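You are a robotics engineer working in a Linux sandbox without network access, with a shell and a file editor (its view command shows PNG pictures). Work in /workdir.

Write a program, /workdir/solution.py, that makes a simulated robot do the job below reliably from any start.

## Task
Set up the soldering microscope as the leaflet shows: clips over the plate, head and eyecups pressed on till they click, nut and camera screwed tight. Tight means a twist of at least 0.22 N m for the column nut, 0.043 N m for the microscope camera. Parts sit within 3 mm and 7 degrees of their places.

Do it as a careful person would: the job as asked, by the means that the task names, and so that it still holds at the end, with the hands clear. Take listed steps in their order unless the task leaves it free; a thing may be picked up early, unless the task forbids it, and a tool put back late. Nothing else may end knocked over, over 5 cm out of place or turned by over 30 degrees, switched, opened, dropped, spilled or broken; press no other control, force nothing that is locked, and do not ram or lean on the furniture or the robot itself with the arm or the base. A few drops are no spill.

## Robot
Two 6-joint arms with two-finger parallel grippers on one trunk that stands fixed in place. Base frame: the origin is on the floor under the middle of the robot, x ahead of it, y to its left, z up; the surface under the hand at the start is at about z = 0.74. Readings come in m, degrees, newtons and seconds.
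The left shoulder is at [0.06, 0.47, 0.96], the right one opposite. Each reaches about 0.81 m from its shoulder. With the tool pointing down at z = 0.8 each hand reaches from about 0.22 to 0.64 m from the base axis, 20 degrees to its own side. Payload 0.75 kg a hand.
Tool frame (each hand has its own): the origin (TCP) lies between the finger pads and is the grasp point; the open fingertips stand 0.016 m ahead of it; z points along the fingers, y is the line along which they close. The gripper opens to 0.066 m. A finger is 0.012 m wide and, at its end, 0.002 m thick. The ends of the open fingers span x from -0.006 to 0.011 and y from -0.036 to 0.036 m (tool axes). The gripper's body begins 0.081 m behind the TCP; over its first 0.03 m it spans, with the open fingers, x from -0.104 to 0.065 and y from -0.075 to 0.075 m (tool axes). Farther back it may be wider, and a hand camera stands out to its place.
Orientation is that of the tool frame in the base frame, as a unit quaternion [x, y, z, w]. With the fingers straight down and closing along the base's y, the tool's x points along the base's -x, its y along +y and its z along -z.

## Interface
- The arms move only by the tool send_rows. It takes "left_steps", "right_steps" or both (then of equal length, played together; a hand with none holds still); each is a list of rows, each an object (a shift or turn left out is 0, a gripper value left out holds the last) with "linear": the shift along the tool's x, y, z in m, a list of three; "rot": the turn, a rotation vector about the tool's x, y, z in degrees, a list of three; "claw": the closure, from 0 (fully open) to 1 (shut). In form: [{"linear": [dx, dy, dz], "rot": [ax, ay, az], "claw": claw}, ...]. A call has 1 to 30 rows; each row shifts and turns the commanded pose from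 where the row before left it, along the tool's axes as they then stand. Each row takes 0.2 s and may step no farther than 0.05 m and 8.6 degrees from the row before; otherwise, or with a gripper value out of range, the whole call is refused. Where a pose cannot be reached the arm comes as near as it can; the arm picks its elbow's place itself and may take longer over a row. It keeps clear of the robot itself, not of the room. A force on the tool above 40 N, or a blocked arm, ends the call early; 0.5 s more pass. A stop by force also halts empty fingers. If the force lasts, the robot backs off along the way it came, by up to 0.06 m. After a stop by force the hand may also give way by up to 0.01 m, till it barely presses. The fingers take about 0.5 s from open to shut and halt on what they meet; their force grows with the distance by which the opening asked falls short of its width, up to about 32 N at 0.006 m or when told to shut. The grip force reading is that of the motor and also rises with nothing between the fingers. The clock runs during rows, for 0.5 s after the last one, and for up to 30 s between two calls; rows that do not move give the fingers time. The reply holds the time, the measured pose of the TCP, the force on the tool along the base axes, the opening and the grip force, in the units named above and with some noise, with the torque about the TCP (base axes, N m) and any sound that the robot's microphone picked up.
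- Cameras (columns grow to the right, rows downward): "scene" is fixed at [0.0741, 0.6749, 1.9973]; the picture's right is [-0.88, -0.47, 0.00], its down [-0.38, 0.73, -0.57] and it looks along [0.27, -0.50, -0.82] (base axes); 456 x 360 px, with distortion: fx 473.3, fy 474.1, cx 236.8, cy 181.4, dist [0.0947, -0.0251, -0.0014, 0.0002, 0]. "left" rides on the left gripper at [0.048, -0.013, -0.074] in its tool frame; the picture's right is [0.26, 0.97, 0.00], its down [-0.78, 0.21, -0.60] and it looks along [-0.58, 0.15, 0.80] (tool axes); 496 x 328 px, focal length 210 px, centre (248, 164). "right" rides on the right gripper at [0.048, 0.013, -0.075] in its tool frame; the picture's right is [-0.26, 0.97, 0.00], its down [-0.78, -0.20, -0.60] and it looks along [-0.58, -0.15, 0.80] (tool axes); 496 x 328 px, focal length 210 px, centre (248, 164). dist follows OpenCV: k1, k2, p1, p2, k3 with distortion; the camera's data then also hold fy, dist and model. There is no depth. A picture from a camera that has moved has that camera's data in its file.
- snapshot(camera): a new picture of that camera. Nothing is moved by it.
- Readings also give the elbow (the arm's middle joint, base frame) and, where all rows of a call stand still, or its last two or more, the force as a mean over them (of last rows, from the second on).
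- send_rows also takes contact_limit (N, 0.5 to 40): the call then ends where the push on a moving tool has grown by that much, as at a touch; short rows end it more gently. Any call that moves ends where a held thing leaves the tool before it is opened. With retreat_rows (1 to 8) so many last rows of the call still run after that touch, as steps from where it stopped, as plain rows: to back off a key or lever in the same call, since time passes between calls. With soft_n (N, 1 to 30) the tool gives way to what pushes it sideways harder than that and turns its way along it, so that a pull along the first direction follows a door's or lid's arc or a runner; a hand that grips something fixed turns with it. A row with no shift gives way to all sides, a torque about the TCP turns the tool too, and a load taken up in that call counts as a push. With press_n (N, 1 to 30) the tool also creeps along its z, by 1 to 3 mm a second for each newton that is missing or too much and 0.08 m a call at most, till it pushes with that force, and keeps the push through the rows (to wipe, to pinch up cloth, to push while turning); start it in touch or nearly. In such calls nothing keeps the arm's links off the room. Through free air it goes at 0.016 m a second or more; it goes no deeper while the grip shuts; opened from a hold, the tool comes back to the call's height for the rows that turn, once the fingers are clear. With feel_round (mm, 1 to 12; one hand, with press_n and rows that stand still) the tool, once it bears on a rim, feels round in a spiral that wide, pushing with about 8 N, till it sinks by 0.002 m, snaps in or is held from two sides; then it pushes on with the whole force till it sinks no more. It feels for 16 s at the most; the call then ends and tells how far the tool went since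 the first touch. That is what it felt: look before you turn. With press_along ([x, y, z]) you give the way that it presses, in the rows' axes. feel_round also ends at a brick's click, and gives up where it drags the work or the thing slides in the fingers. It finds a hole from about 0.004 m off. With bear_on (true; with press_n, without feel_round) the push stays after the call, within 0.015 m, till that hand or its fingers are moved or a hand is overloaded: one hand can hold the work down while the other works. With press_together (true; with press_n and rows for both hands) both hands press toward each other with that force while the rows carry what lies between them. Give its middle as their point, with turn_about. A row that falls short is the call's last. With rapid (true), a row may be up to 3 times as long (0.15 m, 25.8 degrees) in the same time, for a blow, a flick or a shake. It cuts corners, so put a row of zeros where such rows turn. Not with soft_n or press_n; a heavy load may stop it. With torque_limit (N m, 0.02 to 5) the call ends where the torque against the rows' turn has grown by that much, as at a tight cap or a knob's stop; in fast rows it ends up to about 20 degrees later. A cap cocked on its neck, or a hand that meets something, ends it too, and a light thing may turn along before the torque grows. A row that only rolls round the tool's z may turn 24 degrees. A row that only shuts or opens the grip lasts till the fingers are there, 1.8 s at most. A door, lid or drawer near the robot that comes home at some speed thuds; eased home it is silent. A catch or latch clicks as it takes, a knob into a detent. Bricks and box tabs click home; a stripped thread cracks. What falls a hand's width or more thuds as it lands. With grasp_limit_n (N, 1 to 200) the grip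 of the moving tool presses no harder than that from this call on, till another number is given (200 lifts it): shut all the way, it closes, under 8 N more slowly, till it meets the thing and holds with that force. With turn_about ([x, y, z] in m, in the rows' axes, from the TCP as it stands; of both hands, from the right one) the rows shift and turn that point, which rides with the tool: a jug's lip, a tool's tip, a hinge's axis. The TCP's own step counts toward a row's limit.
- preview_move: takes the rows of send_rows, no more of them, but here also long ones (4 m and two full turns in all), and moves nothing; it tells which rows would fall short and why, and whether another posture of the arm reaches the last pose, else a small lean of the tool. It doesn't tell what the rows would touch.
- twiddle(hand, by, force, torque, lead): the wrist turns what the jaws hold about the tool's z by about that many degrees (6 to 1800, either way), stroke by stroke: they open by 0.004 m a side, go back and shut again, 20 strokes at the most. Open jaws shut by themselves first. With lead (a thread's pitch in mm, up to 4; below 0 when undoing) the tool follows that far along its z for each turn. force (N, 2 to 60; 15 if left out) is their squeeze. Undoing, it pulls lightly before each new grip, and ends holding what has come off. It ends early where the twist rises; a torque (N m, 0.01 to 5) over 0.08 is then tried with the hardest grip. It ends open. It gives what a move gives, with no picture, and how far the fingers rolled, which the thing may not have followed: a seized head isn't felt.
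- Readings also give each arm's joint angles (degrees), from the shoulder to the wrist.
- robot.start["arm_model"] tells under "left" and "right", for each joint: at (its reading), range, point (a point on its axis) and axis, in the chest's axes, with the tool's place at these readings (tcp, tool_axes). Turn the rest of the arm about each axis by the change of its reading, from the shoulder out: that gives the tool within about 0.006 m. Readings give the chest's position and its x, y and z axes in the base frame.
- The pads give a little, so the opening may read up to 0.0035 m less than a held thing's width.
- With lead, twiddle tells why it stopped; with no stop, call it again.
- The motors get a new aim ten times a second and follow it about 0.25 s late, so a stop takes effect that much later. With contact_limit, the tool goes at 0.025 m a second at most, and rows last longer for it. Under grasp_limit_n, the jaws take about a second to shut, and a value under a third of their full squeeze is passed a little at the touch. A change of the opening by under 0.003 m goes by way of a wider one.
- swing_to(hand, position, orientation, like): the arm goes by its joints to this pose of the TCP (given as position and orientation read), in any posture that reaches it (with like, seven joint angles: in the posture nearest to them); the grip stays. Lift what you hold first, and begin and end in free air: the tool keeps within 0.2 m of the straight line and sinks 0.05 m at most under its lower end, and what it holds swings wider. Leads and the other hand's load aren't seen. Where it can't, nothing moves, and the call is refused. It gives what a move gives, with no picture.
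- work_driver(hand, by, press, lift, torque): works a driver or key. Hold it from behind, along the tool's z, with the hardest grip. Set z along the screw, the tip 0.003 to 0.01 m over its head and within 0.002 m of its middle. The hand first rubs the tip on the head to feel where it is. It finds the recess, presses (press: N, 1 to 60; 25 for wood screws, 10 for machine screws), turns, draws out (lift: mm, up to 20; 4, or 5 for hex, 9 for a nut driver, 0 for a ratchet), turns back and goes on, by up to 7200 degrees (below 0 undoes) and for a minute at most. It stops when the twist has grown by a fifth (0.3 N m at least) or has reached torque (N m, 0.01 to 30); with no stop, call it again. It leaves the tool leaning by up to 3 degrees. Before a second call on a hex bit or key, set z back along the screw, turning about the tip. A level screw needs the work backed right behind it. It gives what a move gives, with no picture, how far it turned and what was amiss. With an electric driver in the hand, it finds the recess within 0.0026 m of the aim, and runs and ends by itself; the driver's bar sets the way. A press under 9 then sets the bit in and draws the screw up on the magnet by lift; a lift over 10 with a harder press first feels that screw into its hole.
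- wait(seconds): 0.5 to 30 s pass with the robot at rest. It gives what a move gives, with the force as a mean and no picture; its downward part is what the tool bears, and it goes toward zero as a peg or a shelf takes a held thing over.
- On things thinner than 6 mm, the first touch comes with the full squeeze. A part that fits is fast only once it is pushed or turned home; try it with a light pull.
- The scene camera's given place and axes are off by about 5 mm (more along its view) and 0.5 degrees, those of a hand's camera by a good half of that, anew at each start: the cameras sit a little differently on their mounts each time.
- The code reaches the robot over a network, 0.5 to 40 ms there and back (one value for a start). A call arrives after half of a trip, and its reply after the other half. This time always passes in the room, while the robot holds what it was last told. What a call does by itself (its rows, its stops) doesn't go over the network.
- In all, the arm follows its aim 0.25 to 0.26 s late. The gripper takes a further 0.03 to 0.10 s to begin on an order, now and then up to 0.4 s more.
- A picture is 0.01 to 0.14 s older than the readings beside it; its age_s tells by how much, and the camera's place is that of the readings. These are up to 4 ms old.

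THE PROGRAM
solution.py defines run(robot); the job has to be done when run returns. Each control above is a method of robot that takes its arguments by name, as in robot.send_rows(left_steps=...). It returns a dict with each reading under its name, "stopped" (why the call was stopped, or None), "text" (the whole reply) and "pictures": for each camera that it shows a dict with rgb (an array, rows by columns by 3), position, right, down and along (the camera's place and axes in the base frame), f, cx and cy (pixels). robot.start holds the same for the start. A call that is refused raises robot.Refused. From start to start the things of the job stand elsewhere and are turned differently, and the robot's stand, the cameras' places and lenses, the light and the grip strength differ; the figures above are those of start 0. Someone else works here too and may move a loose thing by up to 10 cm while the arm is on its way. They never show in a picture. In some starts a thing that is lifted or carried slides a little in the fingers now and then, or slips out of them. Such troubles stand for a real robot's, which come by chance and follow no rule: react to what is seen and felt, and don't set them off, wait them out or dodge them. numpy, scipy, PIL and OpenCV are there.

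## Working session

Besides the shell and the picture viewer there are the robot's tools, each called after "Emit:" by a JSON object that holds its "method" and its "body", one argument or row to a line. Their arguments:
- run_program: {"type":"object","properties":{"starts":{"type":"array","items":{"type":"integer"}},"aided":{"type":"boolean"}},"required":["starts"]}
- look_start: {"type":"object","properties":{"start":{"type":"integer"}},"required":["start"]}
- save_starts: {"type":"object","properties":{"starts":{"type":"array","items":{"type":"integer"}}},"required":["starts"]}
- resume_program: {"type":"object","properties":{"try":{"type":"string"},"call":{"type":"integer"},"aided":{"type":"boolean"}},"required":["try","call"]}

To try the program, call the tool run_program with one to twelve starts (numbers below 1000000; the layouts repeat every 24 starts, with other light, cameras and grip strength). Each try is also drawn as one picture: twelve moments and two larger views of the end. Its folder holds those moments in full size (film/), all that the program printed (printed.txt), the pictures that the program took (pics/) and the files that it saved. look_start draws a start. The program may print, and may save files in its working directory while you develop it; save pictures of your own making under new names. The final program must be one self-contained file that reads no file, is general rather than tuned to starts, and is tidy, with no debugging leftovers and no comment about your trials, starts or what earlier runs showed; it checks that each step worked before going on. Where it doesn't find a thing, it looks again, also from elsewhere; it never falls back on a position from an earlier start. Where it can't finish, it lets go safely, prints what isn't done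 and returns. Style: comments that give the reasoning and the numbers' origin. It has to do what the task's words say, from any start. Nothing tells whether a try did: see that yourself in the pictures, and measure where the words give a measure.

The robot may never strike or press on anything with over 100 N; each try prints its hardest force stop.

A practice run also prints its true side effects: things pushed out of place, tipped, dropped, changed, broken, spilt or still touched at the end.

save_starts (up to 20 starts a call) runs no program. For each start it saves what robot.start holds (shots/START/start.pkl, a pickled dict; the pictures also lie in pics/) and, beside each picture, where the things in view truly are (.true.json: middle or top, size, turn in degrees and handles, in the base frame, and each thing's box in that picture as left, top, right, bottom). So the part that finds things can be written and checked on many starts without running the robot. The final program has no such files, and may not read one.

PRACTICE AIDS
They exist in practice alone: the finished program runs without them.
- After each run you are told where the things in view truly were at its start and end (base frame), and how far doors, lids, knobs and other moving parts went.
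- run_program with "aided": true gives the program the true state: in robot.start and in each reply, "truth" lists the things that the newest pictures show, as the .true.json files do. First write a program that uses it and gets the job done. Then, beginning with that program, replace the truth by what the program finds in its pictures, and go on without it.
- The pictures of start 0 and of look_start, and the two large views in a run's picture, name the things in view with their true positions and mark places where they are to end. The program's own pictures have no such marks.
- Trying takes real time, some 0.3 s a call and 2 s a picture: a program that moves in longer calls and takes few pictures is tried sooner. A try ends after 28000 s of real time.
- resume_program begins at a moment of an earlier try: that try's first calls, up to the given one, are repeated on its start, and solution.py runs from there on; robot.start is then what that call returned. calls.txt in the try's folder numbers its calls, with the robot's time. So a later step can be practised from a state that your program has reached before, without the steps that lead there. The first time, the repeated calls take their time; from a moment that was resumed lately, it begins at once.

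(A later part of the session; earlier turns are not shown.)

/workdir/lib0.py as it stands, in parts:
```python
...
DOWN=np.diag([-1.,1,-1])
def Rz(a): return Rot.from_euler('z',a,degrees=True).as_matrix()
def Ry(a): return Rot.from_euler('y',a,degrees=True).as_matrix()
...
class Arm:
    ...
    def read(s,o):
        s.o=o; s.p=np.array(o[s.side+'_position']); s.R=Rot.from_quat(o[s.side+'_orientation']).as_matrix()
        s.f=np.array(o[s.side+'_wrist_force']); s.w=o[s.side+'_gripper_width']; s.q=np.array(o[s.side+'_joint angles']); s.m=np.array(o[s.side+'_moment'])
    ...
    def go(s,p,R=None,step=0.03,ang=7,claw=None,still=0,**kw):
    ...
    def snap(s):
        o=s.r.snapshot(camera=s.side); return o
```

```bash
cd /workdir && cat runs/004_start0/printed.txt | cut -c1-900 | head -80; ls runs/004_start0 runs/004_start0/pics; head runs/004_start0/calls.txt
```

```text
['Refused', 'start']
left t 2.0 cmd [0.4  0.25 1.  ] err mm [-1.4  0.2 -4.8] rot [0.2292 0.8021 0.1146] F [ 7.4 -5.4  1.2] M [ 0.17  0.17 -0.03] w 0.0661 q [32.8 10.   0.  89.6  0.3 81.2 32.8] None
t: 2.0
left_position: [0.3986, 0.2502, 0.9952]
left_orientation: [-0.001, 1.0, 0.002, -0.007]
left_wrist_force: [7.4, -5.4, 1.2]
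left_moment: [0.17, 0.17, -0.03]
left_gripper_width: 0.0661
left_finger_force: 0.0
left_joint angles: [32.8, 10.0, 0.0, 89.6, 0.3, 81.2, 32.8]
left_elbow: [0.1524, 0.4085, 1.2456]
right_position: [0.3371, -0.2459, 1.0783]
right_orientation: [-0.001, 1.0, -0.004, -0.006]
right_wrist_force: [1.1, 0.7, -0.7]
right_moment: [0.05, 0.02, 0.01]
right_gripper_width: 0.0662
right_finger_force: 0.0
right_joint angles: [38.9, 0.0, 0.0, 86.6, 0.2, 94.2, 38.7]
right_elbow: [0.1042, -0.4334, 1.2592]
left joints allow a turn about the tool's z of: [200.0, -140.0]
chest position: [-0.0001, 0.0001, 0.9598]
chest axes: [[1.0, 0.0, 0.0], [0.0, 1.0, 0.0], [0.0, 0.0, 1.0]]
{'stopped': None, 'text': "t: 2.0\nleft_position: [0.3986, 0.2502, 0.9952]\nleft_orientation: [-0.001, 1.0, 0.002, -0.007]\nleft_wrist_force: [7.4, -5.4, 1.2]\nleft_moment: [0.17, 0.17, -0.03]\nleft_gripper_width: 0.0661\nleft_finger_force: 0.0\nleft_joint angles: [32.8, 10.0, 0.0, 89.6, 0.3, 81.2, 32.8]\nleft_elbow: [0.1524, 0.4085, 1.2456]\nright_position: [0.3371, -0.2459, 1.0783]\nright_orientation: [-0.001, 1.0, -0.004, -0.006]\nright_wrist_force: [1.1, 0.7, -0.7]\nright_moment: [0.05, 0.02, 0.01]\nright_gripper_width: 0.0662\nright_finger_force: 0.0\nright_joint angles: [38.9, 0.0, 0.0, 86.6, 0.2, 94.2, 38.7]\nright_elbow: [0.1042, -0.4334, 1.2592]\nleft joints allow a turn about the tool's z of: [200.0, -140.0]\nchest position: [-0.0001, 0.0001, 0.9598]\nchest axes: [[1.0, 0.0, 0.0], [0.0, 1.0, 0.0], [0.0, 0.0, 1.0]]", 't': 2.0, 'left_position': [0.3986, 0.2502, 0.9952], 'left_ori
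0.9949073791503906
left t 3.3 cmd [0.4  0.25 1.  ] err mm [-1.7  0.4 -4.8] rot [0.1146 0.6875 0.1146] F [ 8.5 -4.9  0.6] M [ 0.17  0.19 -0.01] w 0.0661 q [32.8  9.8  0.  89.8  0.3 81.  32.8] None
t: 3.3
left_position: [0.3983, 0.2504, 0.9952]
left_orientation: [-0.001, 1.0, 0.001, -0.006]
left_wrist_force: [8.5, -4.9, 0.6]
left_mean force: [8.34, -5.58, 1.16]
left_moment: [0.17, 0.19, -0.01]
left_gripper_width: 0.0661
left_finger_force: 0.1
left_joint angles: [32.8, 9.8, 0.0, 89.8, 0.3, 81.0, 32.8]
left_elbow: [0.1536, 0.4117, 1.2436]
right_position: [0.3371, -0.2459, 1.0783]
right_orientation: [-0.001, 1.0, -0.004, -0.006]
right_wrist_force: [0.8, 0.3, 0.1]
right_mean force: [0.5, 0.07, 0.19]
right_moment: [0.1, 0.0, 0.01]
right_gripper_width: 0.0662
right_finger_force: 0.1
right_joint angles: [38.9, 0.0, 0.0, 86.6, 0.2, 94.2, 38.7]
right_elbow: [0.1042, -0.4334, 1.2592]
left joints allow a turn about the tool's z of: [200.0, -140.0]
chest position: [-0.0001, 0.0001, 0.9598]
chest axes: [[1.0, 0.0, 0.0], [0.0, 1.0, 0.0], [0.0, 0.0, 1.0]]
taken
{'stopped': None, 'text': 'taken', 'taken': '', 'pictures': ['left']}
2.2746076583862305
{'stopped': None, 'text': 'left hand would fall short: row 6, 7, 8, 9, 10, 11, 12, 13, 14, 15, 16, 17, 18, 19, 20 (row 6: the arm is stretched; short by 0.007 m and 0.0 degrees; no clear posture reaches the last pose from here)', 'left hand would fall short': 'row 6, 7, 8, 9, 10, 11, 12, 13, 14, 15, 16, 17, 18, 19, 20 (row 6: the arm is stretched; short by 0.007 m and 0.0 degrees; no clear posture reaches the last pose from here)', 'pictures': {}}
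left t 5.2 cmd [0.45 0.25 1.  ] err mm [-0.9  0.7 -4.9] rot [-0.325   0.8441  0.4853] F [ 7.  -4.2 -1. ] M [0.06 0.09 0.1 ] w 0.0661 q [ 41.2  -0.1   0.  114.  -45.8  39.8  71.1] None
left t 7.7 cmd [0.7082 0.37   0.9912] err mm [-2.804 -1.9   -4.   ] rot [-0.767   0.4393  0.0545] F [-10.6   2.6  -1.5] M [ 0.   -0.16 -0.04] w 0.0661 q [ 11.2  34.4   0.   64.1 -11.9  38.1  18. ] None
left t 8.9 cmd [0.7048 0.3    0.9912] err mm [-1.544 -2.5   -2.1  ] rot [-0.8903  0.4827 -0.2448] F [-11.5   5.   -1.6] M [-0.09 -0.14 -0.07] w 0.0661 q [ 18.7  38.3   0.   56.8 -18.   43.2  27.2] None
left t 10.0 cmd [0.7015 0.23   0.9912] err mm [-1.484 -1.3    0.8  ] rot [-0.7413  0.4393 -0.3071] F [-14.1   6.4  -2.1] M [-0.13 -0.1  -0.07] w 0.0661 q [ 25.5  44.9   0.   44.3 -22.   51.1  33.3] None
left t 11.1 cmd [0.6981 0.16   0.9912] err mm [-2.324  8.2    0.4  ] rot [-0.7225  0.4827 -0.0513] F [-7.9  5.9  0.3] M [-0.15 -0.13 -0.09] w 0.0661 q [ 31.1  59.1   0.   17.3 -22.9  65.2  33.7] None
left t 11.9 cmd [0.6948 0.09   0.9912] err mm [ 1.336 78.3    0.4  ] rot [-0.7047  0.3332  0.2042] F [-6.8  4.6 -0.3] M [-0.13 -0.13 -0.07] w 0.0661 q [ 31.2  59.6   0.   16.2 -23.2  65.7  33.8] None
left t 13.0 cmd [0.6598 0.09   0.9303] err mm [  2.036  77.1   -19.   ] rot [0.23   1.6739 0.3434] F [ 16.2 -10.5  -2.7] M [0.02 0.16 0.1 ] w 0.0661 q [ 33.2  47.7   0.   54.1 -32.5  45.1  49.8] None
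left t 14.1 cmd [0.6631 0.16   0.9303] err mm [  1.476  78.    -17.2  ] rot [0.0802 1.461  0.4052] F [12.7 -8.  -2.5] M [0.13 0.11 0.08] w 0.0661 q [ 26.5  39.7   0.   68.7 -32.2  35.8  47.1] None
left t 15.2 cmd [0.6665 0.23   0.9303] err mm [  1.616  76.9   -17.5  ] rot [-0.2813  1.5674  0.3796] F [11.9 -3.6 -3.5] M [0.16 0.12 0.08] w 0.0661 q [ 19.1  35.    0.   77.2 -27.8  29.   39.3] None
left t 16.4 cmd [0.6698 0.3    0.9303] err mm [  1.556  75.9   -18.3  ] rot [-0.5553  1.6739  0.1423] F [11.8 -3.4 -3.4] M [0.1  0.2  0.04] w 0.0661 q [ 11.2  32.3   0.   82.2 -18.6  23.9  25.7] None
left t 17.5 cmd [0.6732 0.37   0.9303] err mm [  0.596  74.5   -20.8  ] rot [-0.7667  1.8227  0.0545] F [11.9 -0.6 -2.6] M [0.04 0.2  0.  ] w 0.0661 q [ 2.8 31.4  0.  84.2 -3.9 21.3  6.3] None
left t 18.6 cmd [0.6332 0.37   0.8607] err mm [  0.996  73.7   -10.5  ] rot [-1.048   0.9503  0.4341] F [ 5.3  0.6 -1. ] M [0.   0.16 0.04] w 0.0661 q [  3.2  31.1   0.   98.8 -15.5   6.4  18.7] None
left t 19.8 cmd [0.6298 0.3    0.8607] err mm [ 1.056 74.2   -4.2  ] rot [-1.0227  0.4392  0.0727] F [-6.1  3.1  2.3] M [-0.19 -0.12 -0.07] w 0.0661 q [ 12.2  31.1   0.   97.4 -46.8  10.7  55.8] None
left t 20.9 cmd [0.6265 0.23   0.8607] err mm [ 1.116 74.8   -1.2  ] rot [-0.7229  0.3332 -0.0514] F [-7.   3.1  2.9] M [-0.11 -0.09 -0.08] w 0.0661 q [ 20.9  33.3   0.   92.7 -52.1  17.7  66.3] None
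left t 22.0 cmd [0.6231 0.16   0.8607] err mm [ 0.676 74.5    0.1  ] rot [-0.635   0.2273 -0.263 ] F [-6.9  4.2  1.6] M [-0.07 -0.08 -0.15] w 0.0661 q [ 28.9  37.3   0.   84.9 -50.9  25.3  69.5] None
left t 23.1 cmd [0.6198 0.09   0.8607] err mm [ 1.536 74.6   -0.1  ] rot [-0.4676  0.1836 -0.0696] F [-7.4  6.2  1.5] M [-0.07 -0.14 -0.12] w 0.0661 q [ 35.8  43.6   0.   72.8 -46.9  33.7  68.9] None
left t 25.7 cmd [0.45 0.25 1.  ] err mm [  3.5  75.8 -10.4] rot [-0.3438  0.9167 -0.1146] F [ 5.7 -2.4 -2.4] M [ 0.03 -0.15  0.03] w 0.0661 q [19.8 13.1  0.  86.4  0.6 81.4 19.6] None
24.86879014968872
runs/004_start0:
calls.txt
film
film.png
pics
printed.txt
solution.py

runs/004_start0/pics:
000_left.json
000_left.png
000_right.json
000_right.png
000_scene.json
000_scene.png
003_left.json
003_left.png
007_left.json
007_left.png
009_left.json
009_left.png
011_left.json
011_left.png
013_left.json
013_left.png
016_left.json
016_left.png
018_left.json
018_left.png
020_left.json
020_left.png
022_left.json
022_left.png
024_left.json
024_left.png
027_left.json
027_left.png
029_left.json
029_left.png
031_left.json
031_left.png
033_left.json
033_left.png
035_left.json
035_left.png
038_left.json
038_left.png
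040_left.json
040_left.png
1 2.0 s send_rows
2 3.3 s send_rows
3 3.3 s snapshot
4 3.3 s preview_move
5 5.2 s send_rows
6 5.2 s snapshot
7 7.7 s send_rows
8 7.7 s snapshot
9 8.9 s send_rows
10 8.9 s snapshot
```

View /workdir/runs/004_start0/film.png

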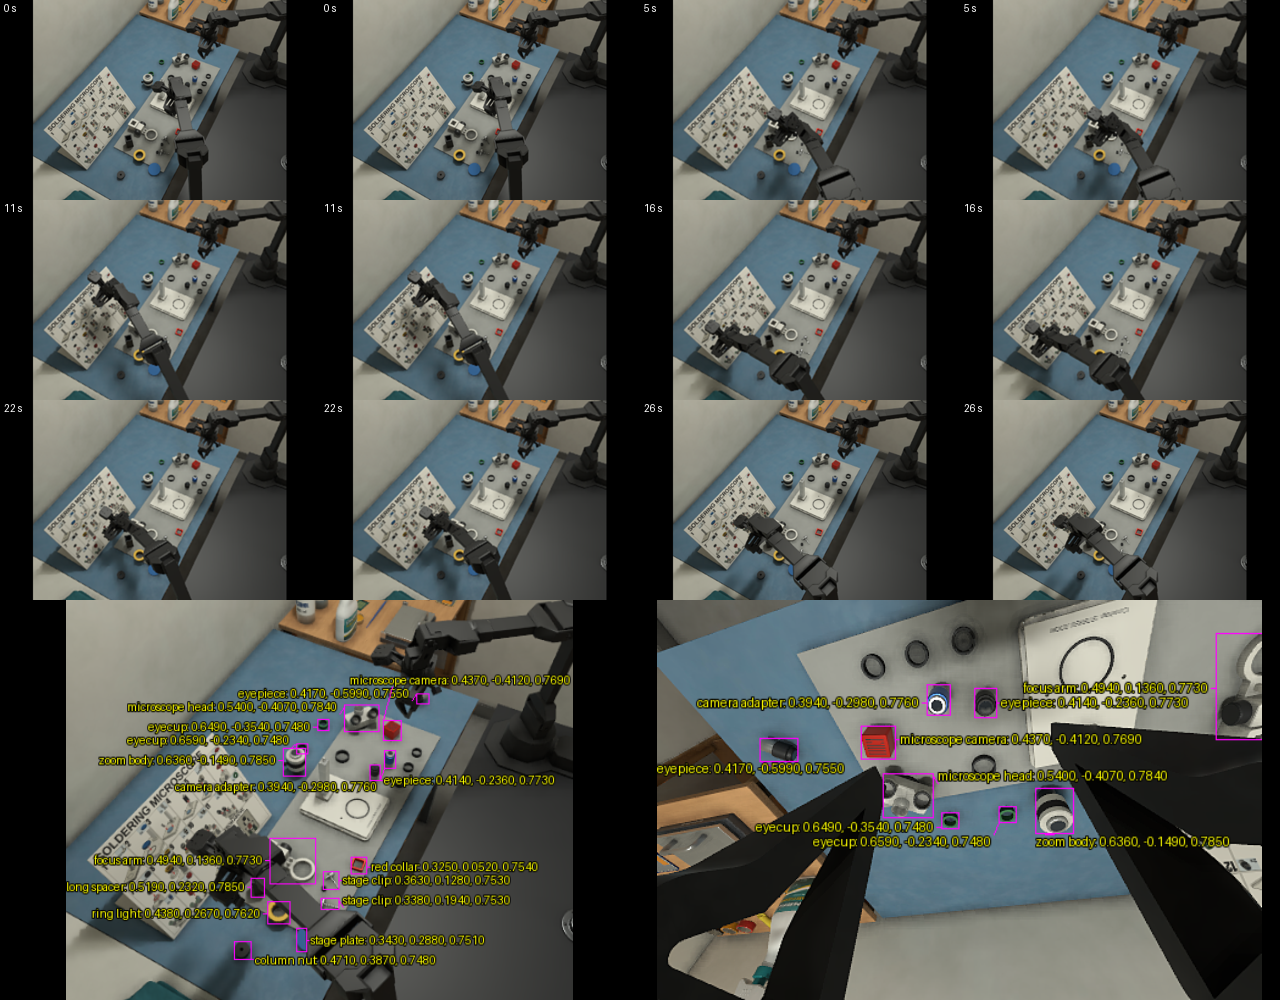

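```bash
cd /workdir && python3 -c "
import cv2,numpy as np,glob
fs=sorted(glob.glob('runs/004_start0/pics/*_left.png'))[2:]
ims=[cv2.rotate(cv2.imread(f),cv2.ROTATE_180) for f in fs]
cv2.imwrite('v/a.png',np.vstack([np.hstack(ims[4*r:4*r+4]) for r in range(4)]))
print(fs)"
```

```text
['runs/004_start0/pics/007_left.png', 'runs/004_start0/pics/009_left.png', 'runs/004_start0/pics/011_left.png', 'runs/004_start0/pics/013_left.png', 'runs/004_start0/pics/016_left.png', 'runs/004_start0/pics/018_left.png', 'runs/004_start0/pics/020_left.png', 'runs/004_start0/pics/022_left.png', 'runs/004_start0/pics/024_left.png', 'runs/004_start0/pics/027_left.png', 'runs/004_start0/pics/029_left.png', 'runs/004_start0/pics/031_left.png', 'runs/004_start0/pics/033_left.png', 'runs/004_start0/pics/035_left.png', 'runs/004_start0/pics/038_left.png', 'runs/004_start0/pics/040_left.png']
```

View /workdir/v/a.png

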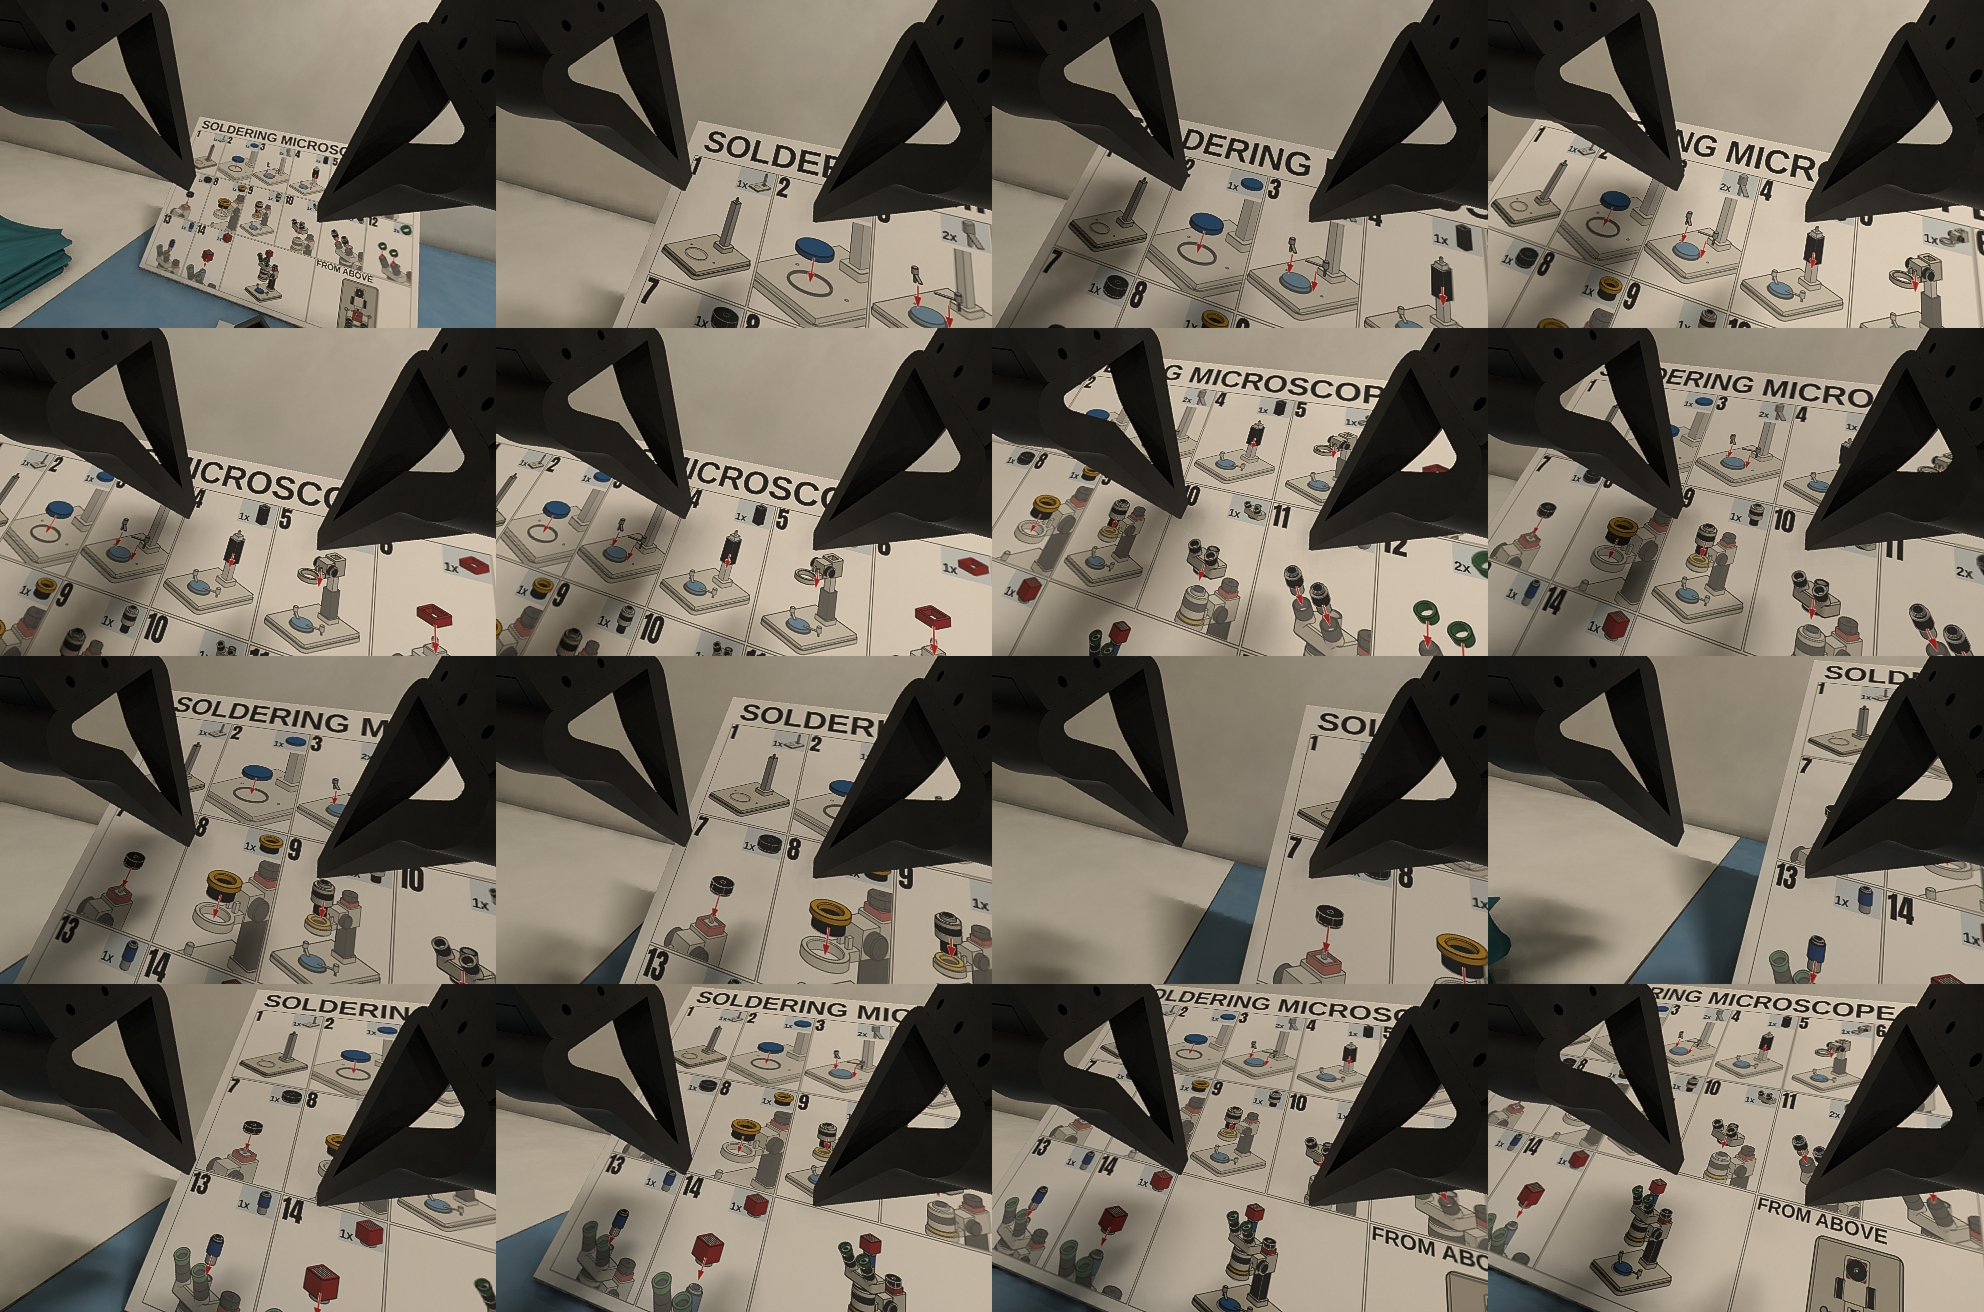

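```bash
cd /workdir && cat > e2.py <<'EOF'
def run(robot):
    L=Arm(robot,'left'); R=Arm(robot,'right')
    L.go([0.40,0.25,1.0],DOWN)
    n=np.array([-0.87,0,0.5]); up=np.array([0.5,0,0.87])
    T=Ry(-65)@DOWN
    L.go([0.5,0.25,1.0],T)
    for h,ys in ((0.26,(0.39,0.33,0.26,0.2)),(0.18,(0.13,0.19,0.26,0.33,0.39)),(0.10,(0.39,0.33,0.25,0.17,0.10))):
        for y in ys:
            b=np.array([0.605+(y-0.022)*0.048,y,0.74])+up*h+n*0.035
            L.go(b,T); L.snap()
    L.go([0.55,0.2,0.98],T)
    L.go([0.35,0.35,1.0],DOWN)
    T=Rz(25)@Ry(-65)@DOWN
    R.go([0.45,-0.05,1.05],T)
    for h,ys in ((0.26,(0.07,0.13)),(0.18,(0.13,0.07)),(0.1,(0.09,))):
        for y in ys:
            b=np.array([0.605+(y-0.022)*0.048,y,0.74])+up*h+n*0.04
            R.go(b,T); R.snap()
EOF
cat lib0.py e2.py > solution.py
```

```text
(no output)
```

Emit:
{"method": "run_program", "body": {
  "starts": [0]
}}

```text
start 0: the program ran to its end; ended at 35 s after 43 calls; force stops 0; side effects: mi stand is still touched; picture: runs/005_start0/film.png
truly, at the start (base frame, m): stage plate middle [0.343, 0.288, 0.751], turned -151.0 degrees; stage clip middle [0.363, 0.128, 0.753], turned -27.0 degrees; stage clip middle [0.338, 0.194, 0.753], turned 12.0 degrees; long spacer middle [0.519, 0.232, 0.785], turned 133.0 degrees; focus arm middle [0.494, 0.136, 0.773], turned -90.0 degrees; red collar middle [0.325, 0.052, 0.754], turned -173.0 degrees; ring light middle [0.438, 0.267, 0.762], turned -145.0 degrees; zoom body middle [0.636, -0.149, 0.785], turned -61.0 degrees; eyepiece middle [0.414, -0.236, 0.773], turned -5.0 degrees; eyepiece middle [0.417, -0.599, 0.755], turned -38.0 degrees; camera adapter middle [0.394, -0.298, 0.776], turned -173.0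 degrees; column nut middle [0.471, 0.387, 0.748], turned 69.0 degrees; microscope head middle [0.54, -0.407, 0.784], turned -126.0 degrees; eyecup middle [0.659, -0.234, 0.748], turned 129.0 degrees; eyecup middle [0.649, -0.354, 0.748], turned -164.0 degrees; microscope camera middle [0.437, -0.412, 0.769], turned 76.0 degrees
truly, at the end (base frame, m): stage plate middle [0.343, 0.288, 0.751], turned -151.0 degrees; stage clip middle [0.363, 0.128, 0.753], turned -27.0 degrees; long spacer middle [0.522, 0.231, 0.785], turned 125.0 degrees; focus arm middle [0.494, 0.136, 0.773], turned -90.0 degrees; red collar middle [0.325, 0.052, 0.754], turned -173.0 degrees; ring light middle [0.438, 0.267, 0.762], turned -145.0 degrees; zoom body middle [0.636, -0.149, 0.785], turned -61.0 degrees; eyepiece middle [0.414, -0.236, 0.773], turned -5.0 degrees; eyepiece middle [0.417, -0.599, 0.755], turned -38.0 degrees; camera adapter middle [0.394, -0.298, 0.776], turned -173.0 degrees; column nut middle [0.471, 0.387, 0.748], turned 69.0 degrees; microscope head middle [0.54, -0.407, 0.784], turned -126.0 degrees; eyecup middle [0.659, -0.234, 0.748], turned 129.0 degrees; eyecup middle [0.649, -0.354, 0.748], turned -164.0 degrees; microscope camera middle [0.437, -0.412, 0.769], turned 76.0 degrees; microscope stand middle [0.442, -0.099, 0.84], turned -90.0 degrees
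.07  0.16 -0.03] w 0.0661 q [  11.3   35.9    0.   105.8 -158.1   27.8  166.3] None
left t 18.6 cmd [0.6393 0.33   0.8445] err mm [-4.134 -2.8   -0.9  ] rot [-0.7995  0.7342 -0.2376] F [-5.9  2.1  3.3] M [ 0.    0.2  -0.12] w 0.0661 q [  19.6   37.3    0.   103.3 -142.7   28.9  155.6] None
left t 19.8 cmd [0.6355 0.25   0.8445] err mm [-2.894 -1.5    1.6  ] rot [-0.4832  0.3212 -0.3078] F [-6.2  3.1  4.6] M [-0.02  0.27 -0.22] w 0.0661 q [  29.3   40.9    0.    95.1 -122.    30.9  139.8] None
left t 20.9 cmd [0.6317 0.17   0.8445] err mm [-2.354 -1.2    2.1  ] rot [-0.4832  0.3212 -0.3078] F [-6.2  5.2  2.9] M [-0.05  0.1  -0.18] w 0.0661 q [  37.6   46.6    0.    82.7 -102.9   34.   123.9] None
left t 22.0 cmd [0.6283 0.1    0.8445] err mm [-1.194 -0.4    3.5  ] rot [-0.3865  0.3212 -0.2462] F [-6.5  7.3  2.6] M [-0.03  0.04 -0.21] w 0.0661 q [ 43.7  53.9   0.   67.2 -87.6  38.3 109.2] None
left t 23.9 cmd [0.55 0.2  0.98] err mm [-0.7 -1.8 -4.9] rot [0.0967 0.5762 0.0616] F [ 7.1 -6.4 -3.8] M [ 0.1  -0.1   0.15] w 0.0661 q [ 41.3  19.9   0.  102.4 -89.5  36.6 110.2] None
left t 26.4 cmd [0.35 0.35 1.  ] err mm [ 0.8 -3.1 -2.3] rot [-0.4584  0.      0.1146] F [ 6.2 -3.2  0.6] M [ 0.03 -0.15 -0.01] w 0.0661 q [ 22.7  -6.9   0.  109.9   0.5  76.9  22.6] None
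right t 29.0 cmd [ 0.45 -0.05  1.05] err mm [ 0.9 -2.9  2.7] rot [ 0.2983  0.3849 -0.6685] F [-1.5 -2.3  1.7] M [-0.07  0.03 -0.22] w 0.0662 q [ 56.5  13.4   0.   96.1 -73.1  30.   85.9] None
right t 31.1 cmd [0.7025 0.07   0.9862] err mm [-72.404 -34.1    17.5  ] rot [-0.2377  0.203  -0.2017] F [-2.2 -4.4  3.1] M [ 0.07 -0.19  0.09] w 0.0662 q [ 46.6  65.1   0.   13.9 -30.1  42.1  32.8] None
right t 31.8 cmd [0.7054 0.13   0.9862] err mm [-75.084 -94.1    18.6  ] rot [-0.1433  0.2239 -0.1416] F [-2.9 -3.9  1.6] M [ 0.09 -0.21  0.09] w 0.0662 q [ 46.6  65.5   0.   13.  -29.8  42.5  32.6] None
right t 33.2 cmd [0.6654 0.13   0.9166] err mm [-76.084 -91.3    -0.7  ] rot [-1.5824  1.2733 -0.2031] F [ 9.7 13.3 -5. ] M [-0.07  0.1  -0.19] w 0.0662 q [ 49.9  54.8   0.   50.3 -59.8  26.5  68.1] None
right t 34.4 cmd [0.6625 0.07   0.9166] err mm [-74.704 -94.1     0.7  ] rot [-1.1368  1.0116 -0.3849] F [ 7.6  8.1 -5.8] M [-0.06  0.   -0.24] w 0.0662 q [ 45.6  43.7   0.   71.9 -82.8  19.   91.4] None
right t 35.5 cmd [0.6235 0.09   0.847 ] err mm [ -49.364 -104.5     63.4  ] rot [-4.8626 -6.8701  1.5074] F [ 5.9 -1.  22.2] M [-1.84  1.55  0.61] w 0.0662 q [  48.    44.7    0.    75.5 -107.3   24.1  110.1] None
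```

```bash
cd /workdir && cat > rect.py <<'EOF'
import cv2,numpy as np,glob,json
def load(f):
    p=json.load(open(f.replace('.png','.json'))); p['bgr']=cv2.imread(f); return p
def proj(p,X):
    d=X-np.array(p['position']); z=d@np.array(p['along'])
    return p['cx']+p['f']*(d@np.array(p['right']))/z, p['cy']+p['f']*(d@np.array(p['down']))/z
if __name__=='__main__':
    fs=sorted(glob.glob('runs/005_start0/pics/*_left.png'))[1:]+sorted(glob.glob('runs/005_start0/pics/*_right.png'))[1:]
    up=np.array([0.5,0,0.87]); ex=np.array([-0.048,-1,0])
    cs=[(h,y) for h,ys in ((0.26,(0.39,0.33,0.26,0.2)),(0.18,(0.13,0.19,0.26,0.33,0.39)),(0.10,(0.39,0.33,0.25,0.17,0.10))) for y in ys]
    out=[]
    for f,(h,y) in zip(fs,cs):
        p=load(f); b=np.array([0.605+(y-0.022)*0.048,y,0.74])+up*(h-0.035)
        a,c=np.meshgrid(np.linspace(-.08,.08,640),np.linspace(.06,-.06,480))
        u,v=proj(p,b+a[...,None]*ex+c[...,None]*up)
        im=cv2.remap(p['bgr'],u.astype('f'),v.astype('f'),cv2.INTER_CUBIC)
        out.append(cv2.convertScaleAbs(im,alpha=1.4))
    out.append(out[-1]*0)
    cv2.imwrite('v/a.png',np.vstack([np.hstack(out[3*r:3*r+3]) for r in range(3)]))
    cv2.imwrite('v/b.png',np.vstack([np.hstack(out[3*r:3*r+3]) for r in range(3,5)]))
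EOF
python3 rect.py
```

```text
(no output)
```

View /workdir/v/a.png

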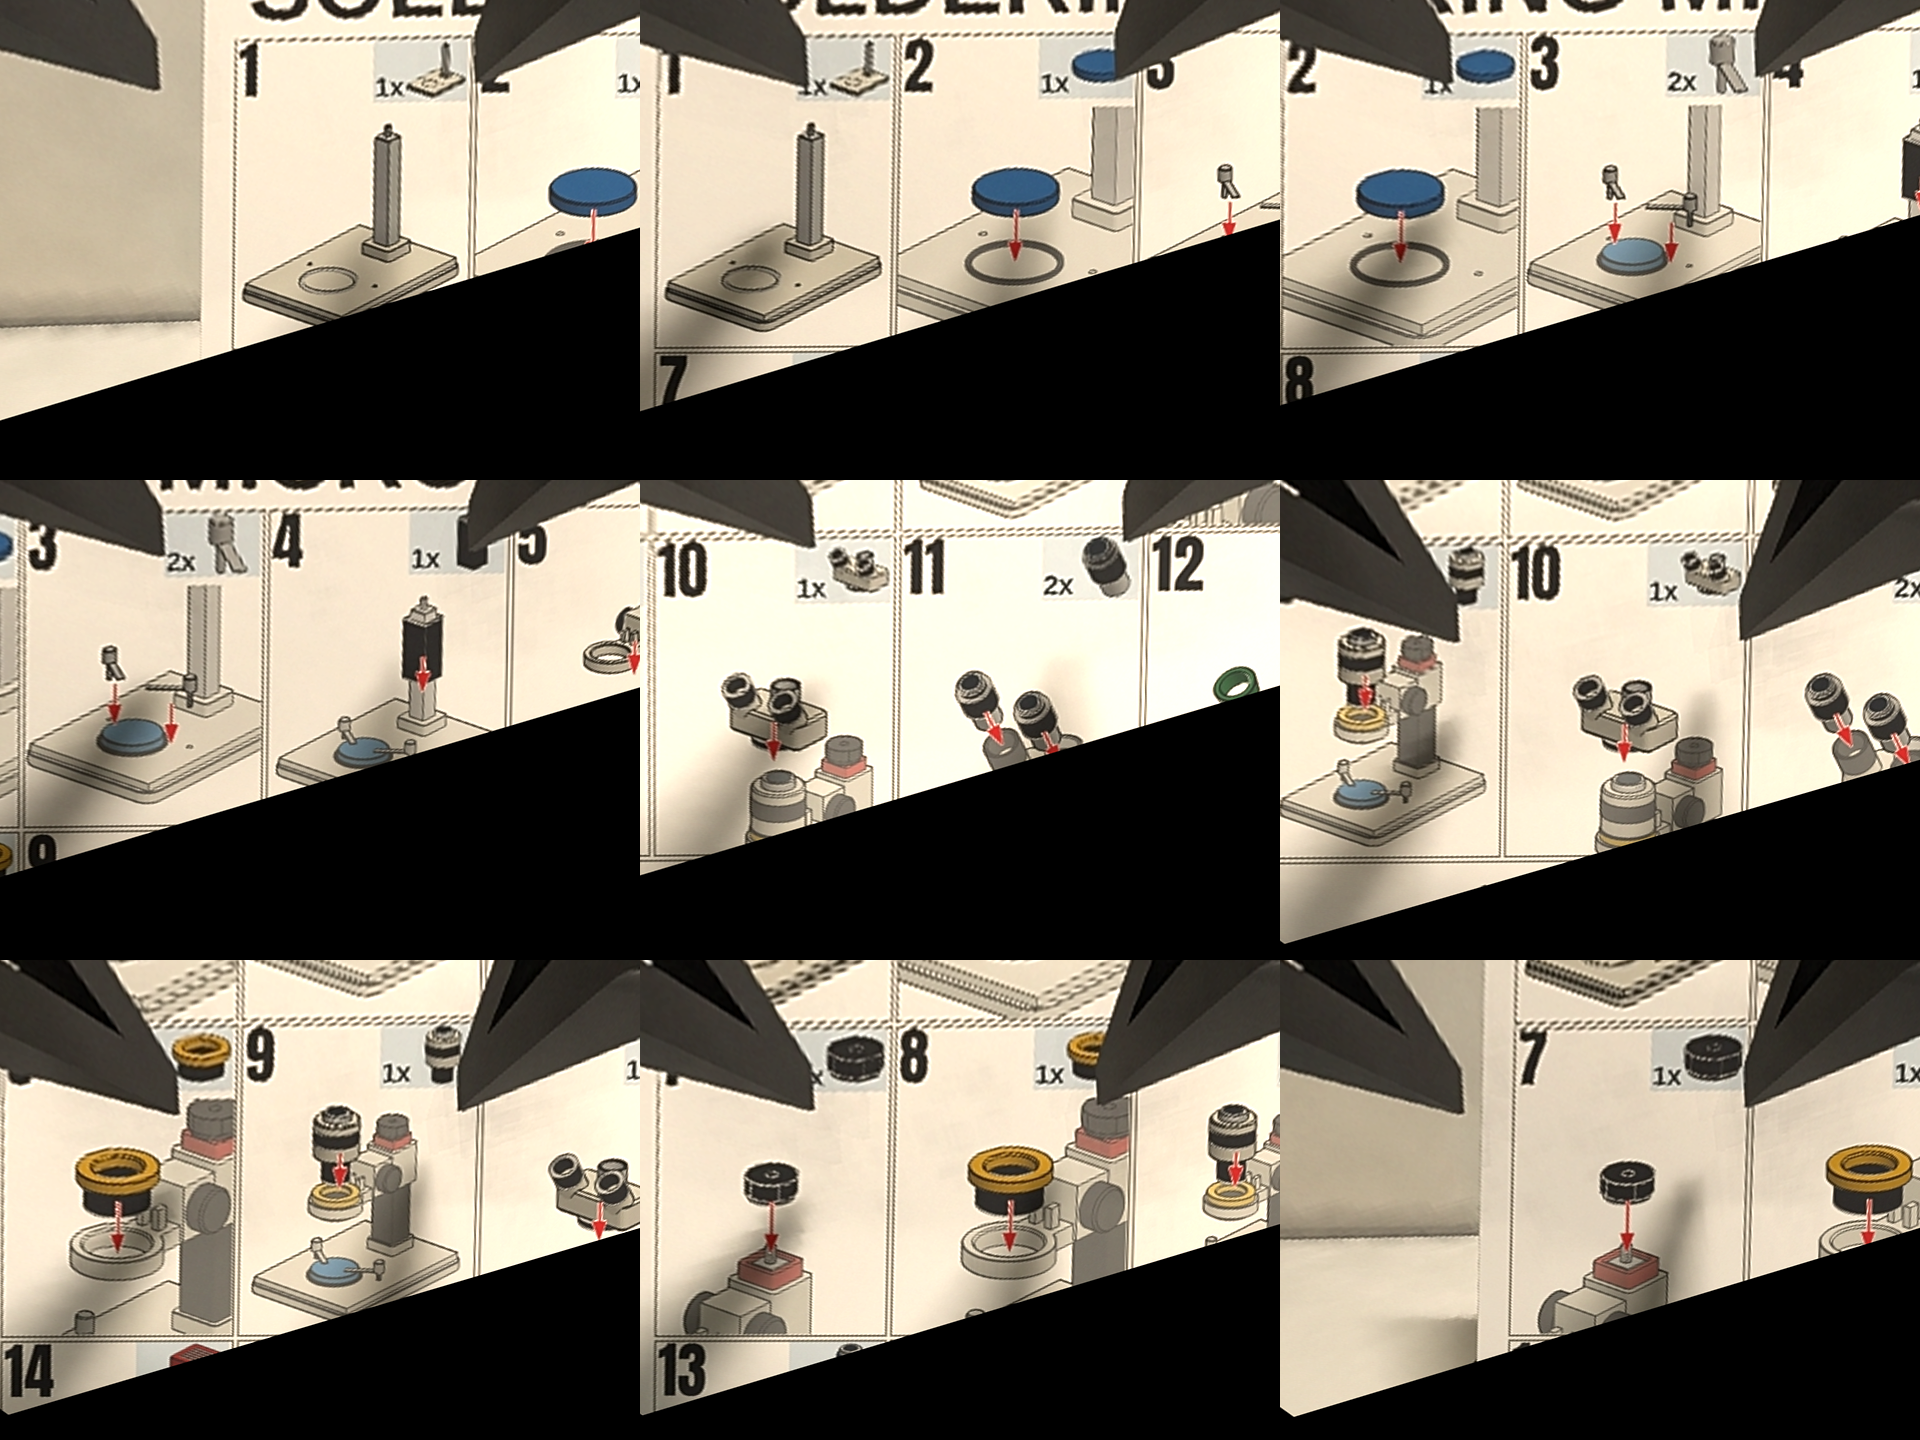

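View /workdir/v/b.png

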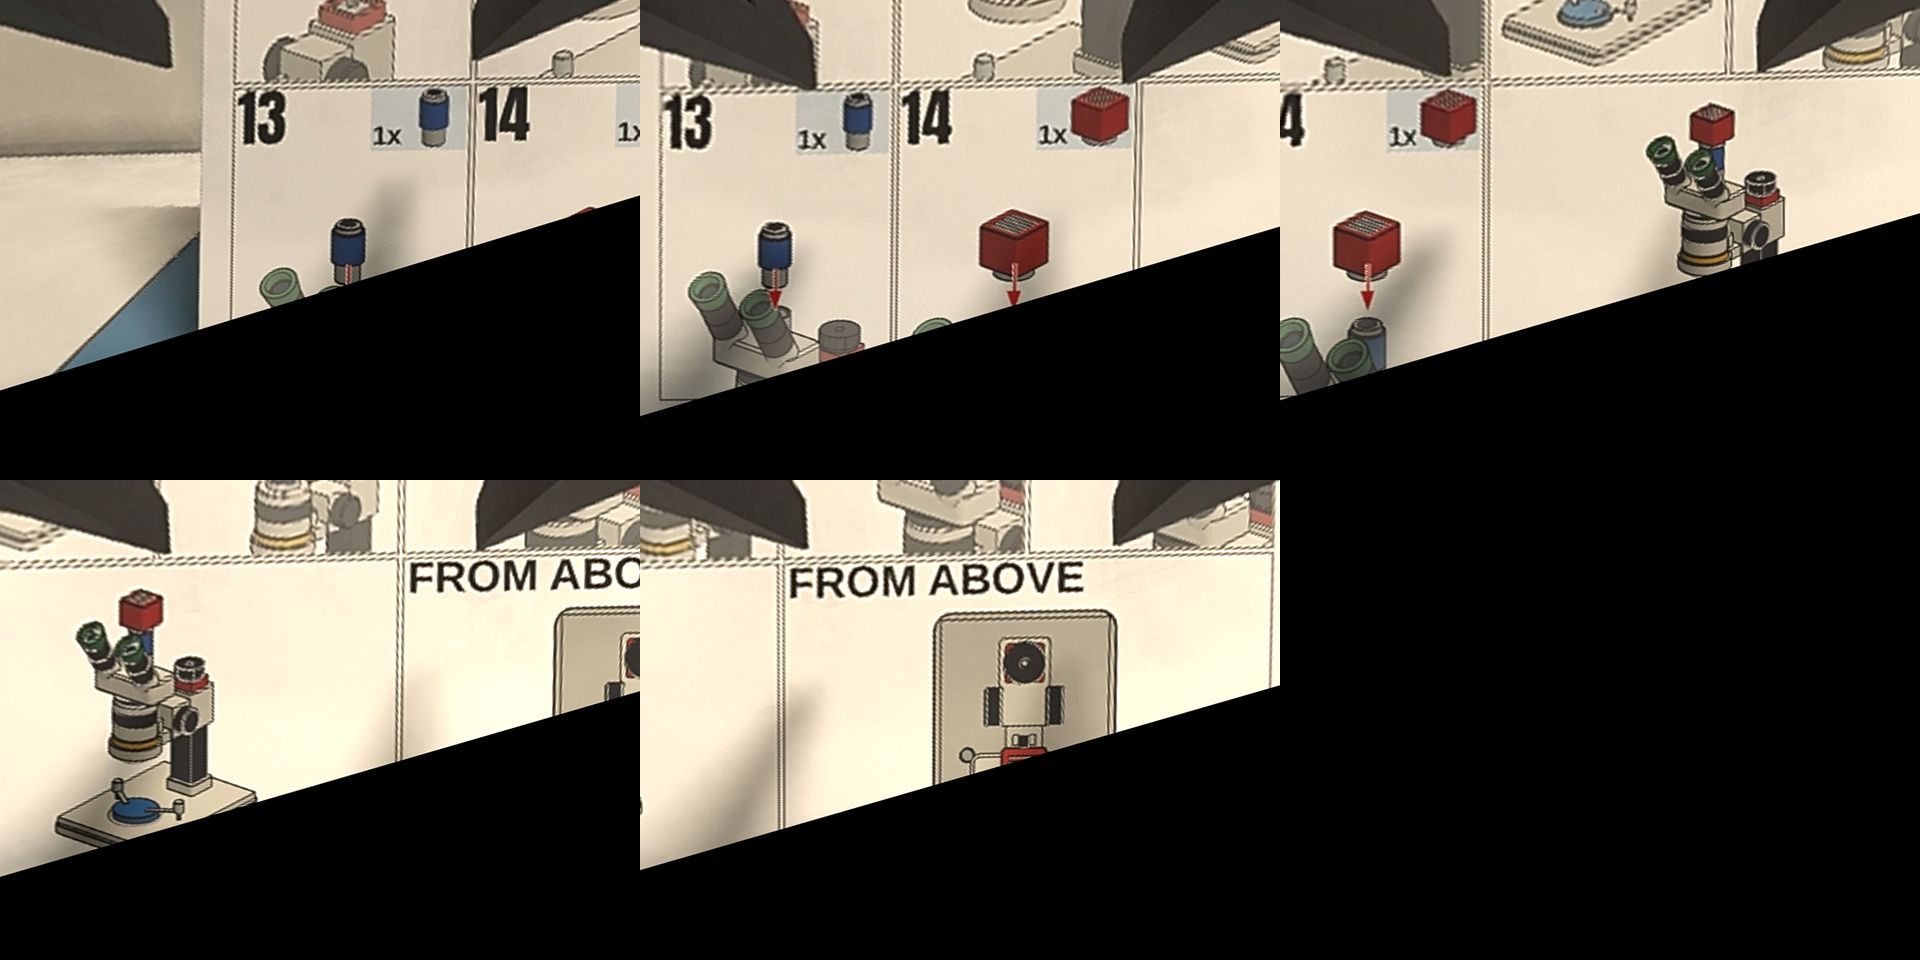

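```bash
cd /workdir && mkdir -p src && cat > src/a_geom.py <<'EOF'
import itertools
import time

import cv2
import numpy as np
from scipy.spatial.transform import Rotation

MM = 0.001
DEG = np.pi / 180
EX, EY, EZ = np.eye(3)


# ---------------------------------------------------------------- rigid motions

def unit(v):
    v = np.asarray(v, float)
    return v / (np.linalg.norm(v, axis=-1, keepdims=True) + 1e-12)


def rot(vec):
    """Rotation matrix of a rotation vector in radians."""
    return cv2.Rodrigues(np.asarray(vec, float).reshape(3, 1))[0]


def rotvec(R):
    return Rotation.from_matrix(R).as_rotvec()


def pose(R=None, p=(0, 0, 0)):
    T = np.eye(4)
    if R is not None:
        T[:3, :3] = R
    T[:3, 3] = p
    return T


def shift(x=0.0, y=0.0, z=0.0):
    return pose(None, (x, y, z))


def turn(axis, degrees):
    return pose(rot(np.asarray(axis, float) * degrees * DEG))


def inv(T):
    return pose(T[:3, :3].T, -T[:3, :3].T @ T[:3, 3])


def apply(T, points):
    return np.asarray(points) @ T[:3, :3].T + T[:3, 3]


def moved(T, by):
    """T carried along a vector of the outer frame."""
    return pose(T[:3, :3], T[:3, 3] + by)


def twist(T, step):
    """T shifted by step[:3] and turned about its own origin by step[3:], both in outer axes."""
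    return pose(rot(step[3:]) @ T[:3, :3], T[:3, 3] + step[:3])


def difference(A, B):
    """The step for which twist(B, step) is A."""
    return np.r_[A[:3, 3] - B[:3, 3], rotvec(A[:3, :3] @ B[:3, :3].T)]


def angle_between(a, b):
    return np.degrees(np.arccos(np.clip(np.dot(unit(a), unit(b)), -1, 1)))


def wrap(degrees, period=360.0):
    return (degrees + period / 2) % period - period / 2


def align(a, b):
    """The least rotation that takes direction a to direction b."""
    a, b = unit(a), unit(b)
    axis = np.cross(a, b)
    if np.linalg.norm(axis) < 1e-9:
        axis = np.cross(a, EX if abs(a[0]) < 0.9 else EY)
    return rot(unit(axis) * np.arccos(np.clip(a @ b, -1, 1)))


def heading(v):
    return np.degrees(np.arctan2(v[1], v[0]))

EOF
cat > chk_kin.py <<'EOF'
exec(open('src/a_geom.py').read())
import pickle
np.set_printoptions(precision=4,suppress=True,linewidth=200)
for s in (0,1,5,13):
  d=pickle.load(open(f'shots/{s}/start.pkl','rb'))
  for side in ('left','right'):
    m=d['arm_model'][side]; idx=[0,1,3,4,5,6]
    P=[np.array(m['point'][i]) for i in idx]; A=[unit(m['axis'][i]) for i in idx]; at=[m['at'][i] for i in idx]
    T=np.eye(4); P0=[];A0=[]
    for p,a,q in zip(P,A,at):
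        P0.append(apply(T,p)); A0.append(T[:3,:3]@a)
        R=rot(-a*q*DEG); T=T@pose(R,p-R@p)
    tool=T@pose(np.array(m['tool_axes']).T,m['tcp'])
    if s==0: print(side,'\n',np.array(P0),'\n',np.array(A0))
    print(tool[:3].ravel())
    Tt=pose(Rotation.from_quat(d[side+'_orientation']).as_matrix(),d[side+'_position']); p=d['pictures'][side]
    print('   cam',(inv(Tt)@pose(np.array([p['right'],p['down'],p['along']]).T,p['position']))[:3].T.ravel())
EOF
python3 chk_kin.py
```

```text
left 
 [[ 0.06    0.47   -0.048 ]
 [ 0.06    0.47    0.    ]
 [ 0.1196  0.47    0.3   ]
 [ 0.1196  0.47    0.5   ]
 [ 0.1196  0.47    0.5999]
 [ 0.1196  0.47    0.7047]] 
 [[ 0.      0.     -1.    ]
 [ 0.0001  1.      0.    ]
 [ 0.0001  1.     -0.    ]
 [-0.     -0.0001 -1.    ]
 [ 0.0001  1.     -0.    ]
 [ 0.0001 -0.0001 -1.    ]]
[ 1.      0.0009 -0.0009  0.1196 -0.0009  1.      0.0001  0.47    0.0009 -0.0001  1.      0.7997]
   cam [ 0.2567  0.9666 -0.001  -0.7752  0.2052 -0.5975 -0.5773  0.1541  0.8018  0.0481 -0.0124 -0.0733]
right 
 [[ 0.06   -0.47   -0.0481]
 [ 0.06   -0.47    0.    ]
 [ 0.1195 -0.47    0.3   ]
 [ 0.1195 -0.47    0.5   ]
 [ 0.1195 -0.47    0.6001]
 [ 0.1196 -0.47    0.7048]] 
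 [[ 0.      0.      1.    ]
 [-0.      1.      0.    ]
 [-0.      1.      0.    ]
 [-0.0001  0.      1.    ]
 [-0.0001  1.      0.0001]
 [-0.0001 -0.0001  1.    ]]
[ 1.     -0.0008 -0.0008  0.1195  0.0007  1.     -0.0001 -0.4699  0.0008  0.      1.      0.7998]
   cam [-0.2563  0.9666 -0.0008 -0.7751 -0.206  -0.5973 -0.5776 -0.1525  0.8021  0.0486  0.0135 -0.0761]
[ 1.      0.0008 -0.0008  0.1194 -0.0008  1.     -0.0001  0.47    0.0008  0.      1.      0.7997]
   cam [ 0.255   0.9669 -0.0007 -0.7765  0.2043 -0.596  -0.5761  0.1526  0.8029  0.0474 -0.0132 -0.0737]
[ 1.     -0.0009 -0.0009  0.1194  0.0009  1.     -0.     -0.47    0.0009 -0.      1.      0.7997]
   cam [-0.2577  0.9662  0.001  -0.7763 -0.2065 -0.5956 -0.5753 -0.1543  0.8032  0.0471  0.0123 -0.0763]
[ 1.      0.0009 -0.0009  0.1194 -0.0009  1.     -0.      0.47    0.0009  0.      1.      0.7997]
   cam [ 0.2547  0.967  -0.0024 -0.7763  0.2031 -0.5968 -0.5767  0.1538  0.8023  0.0479 -0.0136 -0.074 ]
[ 1.     -0.0008 -0.0006  0.1196  0.0008  1.     -0.     -0.47    0.0006 -0.      1.      0.7998]
   cam [-0.2579  0.9661 -0.0017 -0.7753 -0.208  -0.5964 -0.5765 -0.1525  0.8027  0.0479  0.0118 -0.0761]
[ 1.      0.0009 -0.0008  0.1194 -0.0009  1.      0.      0.47    0.0008 -0.      1.      0.7997]
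   cam [ 0.2552  0.9669  0.0002 -0.7763  0.205  -0.5961 -0.5764  0.152   0.803   0.0483 -0.0134 -0.0739]
[ 1.     -0.0007 -0.0006  0.1196  0.0007  1.      0.0001 -0.47    0.0007 -0.      1.      0.7997]
   cam [-0.2574  0.9663  0.0012 -0.7768 -0.2063 -0.595  -0.5747 -0.1541  0.8038  0.049   0.0124 -0.076 ]
```

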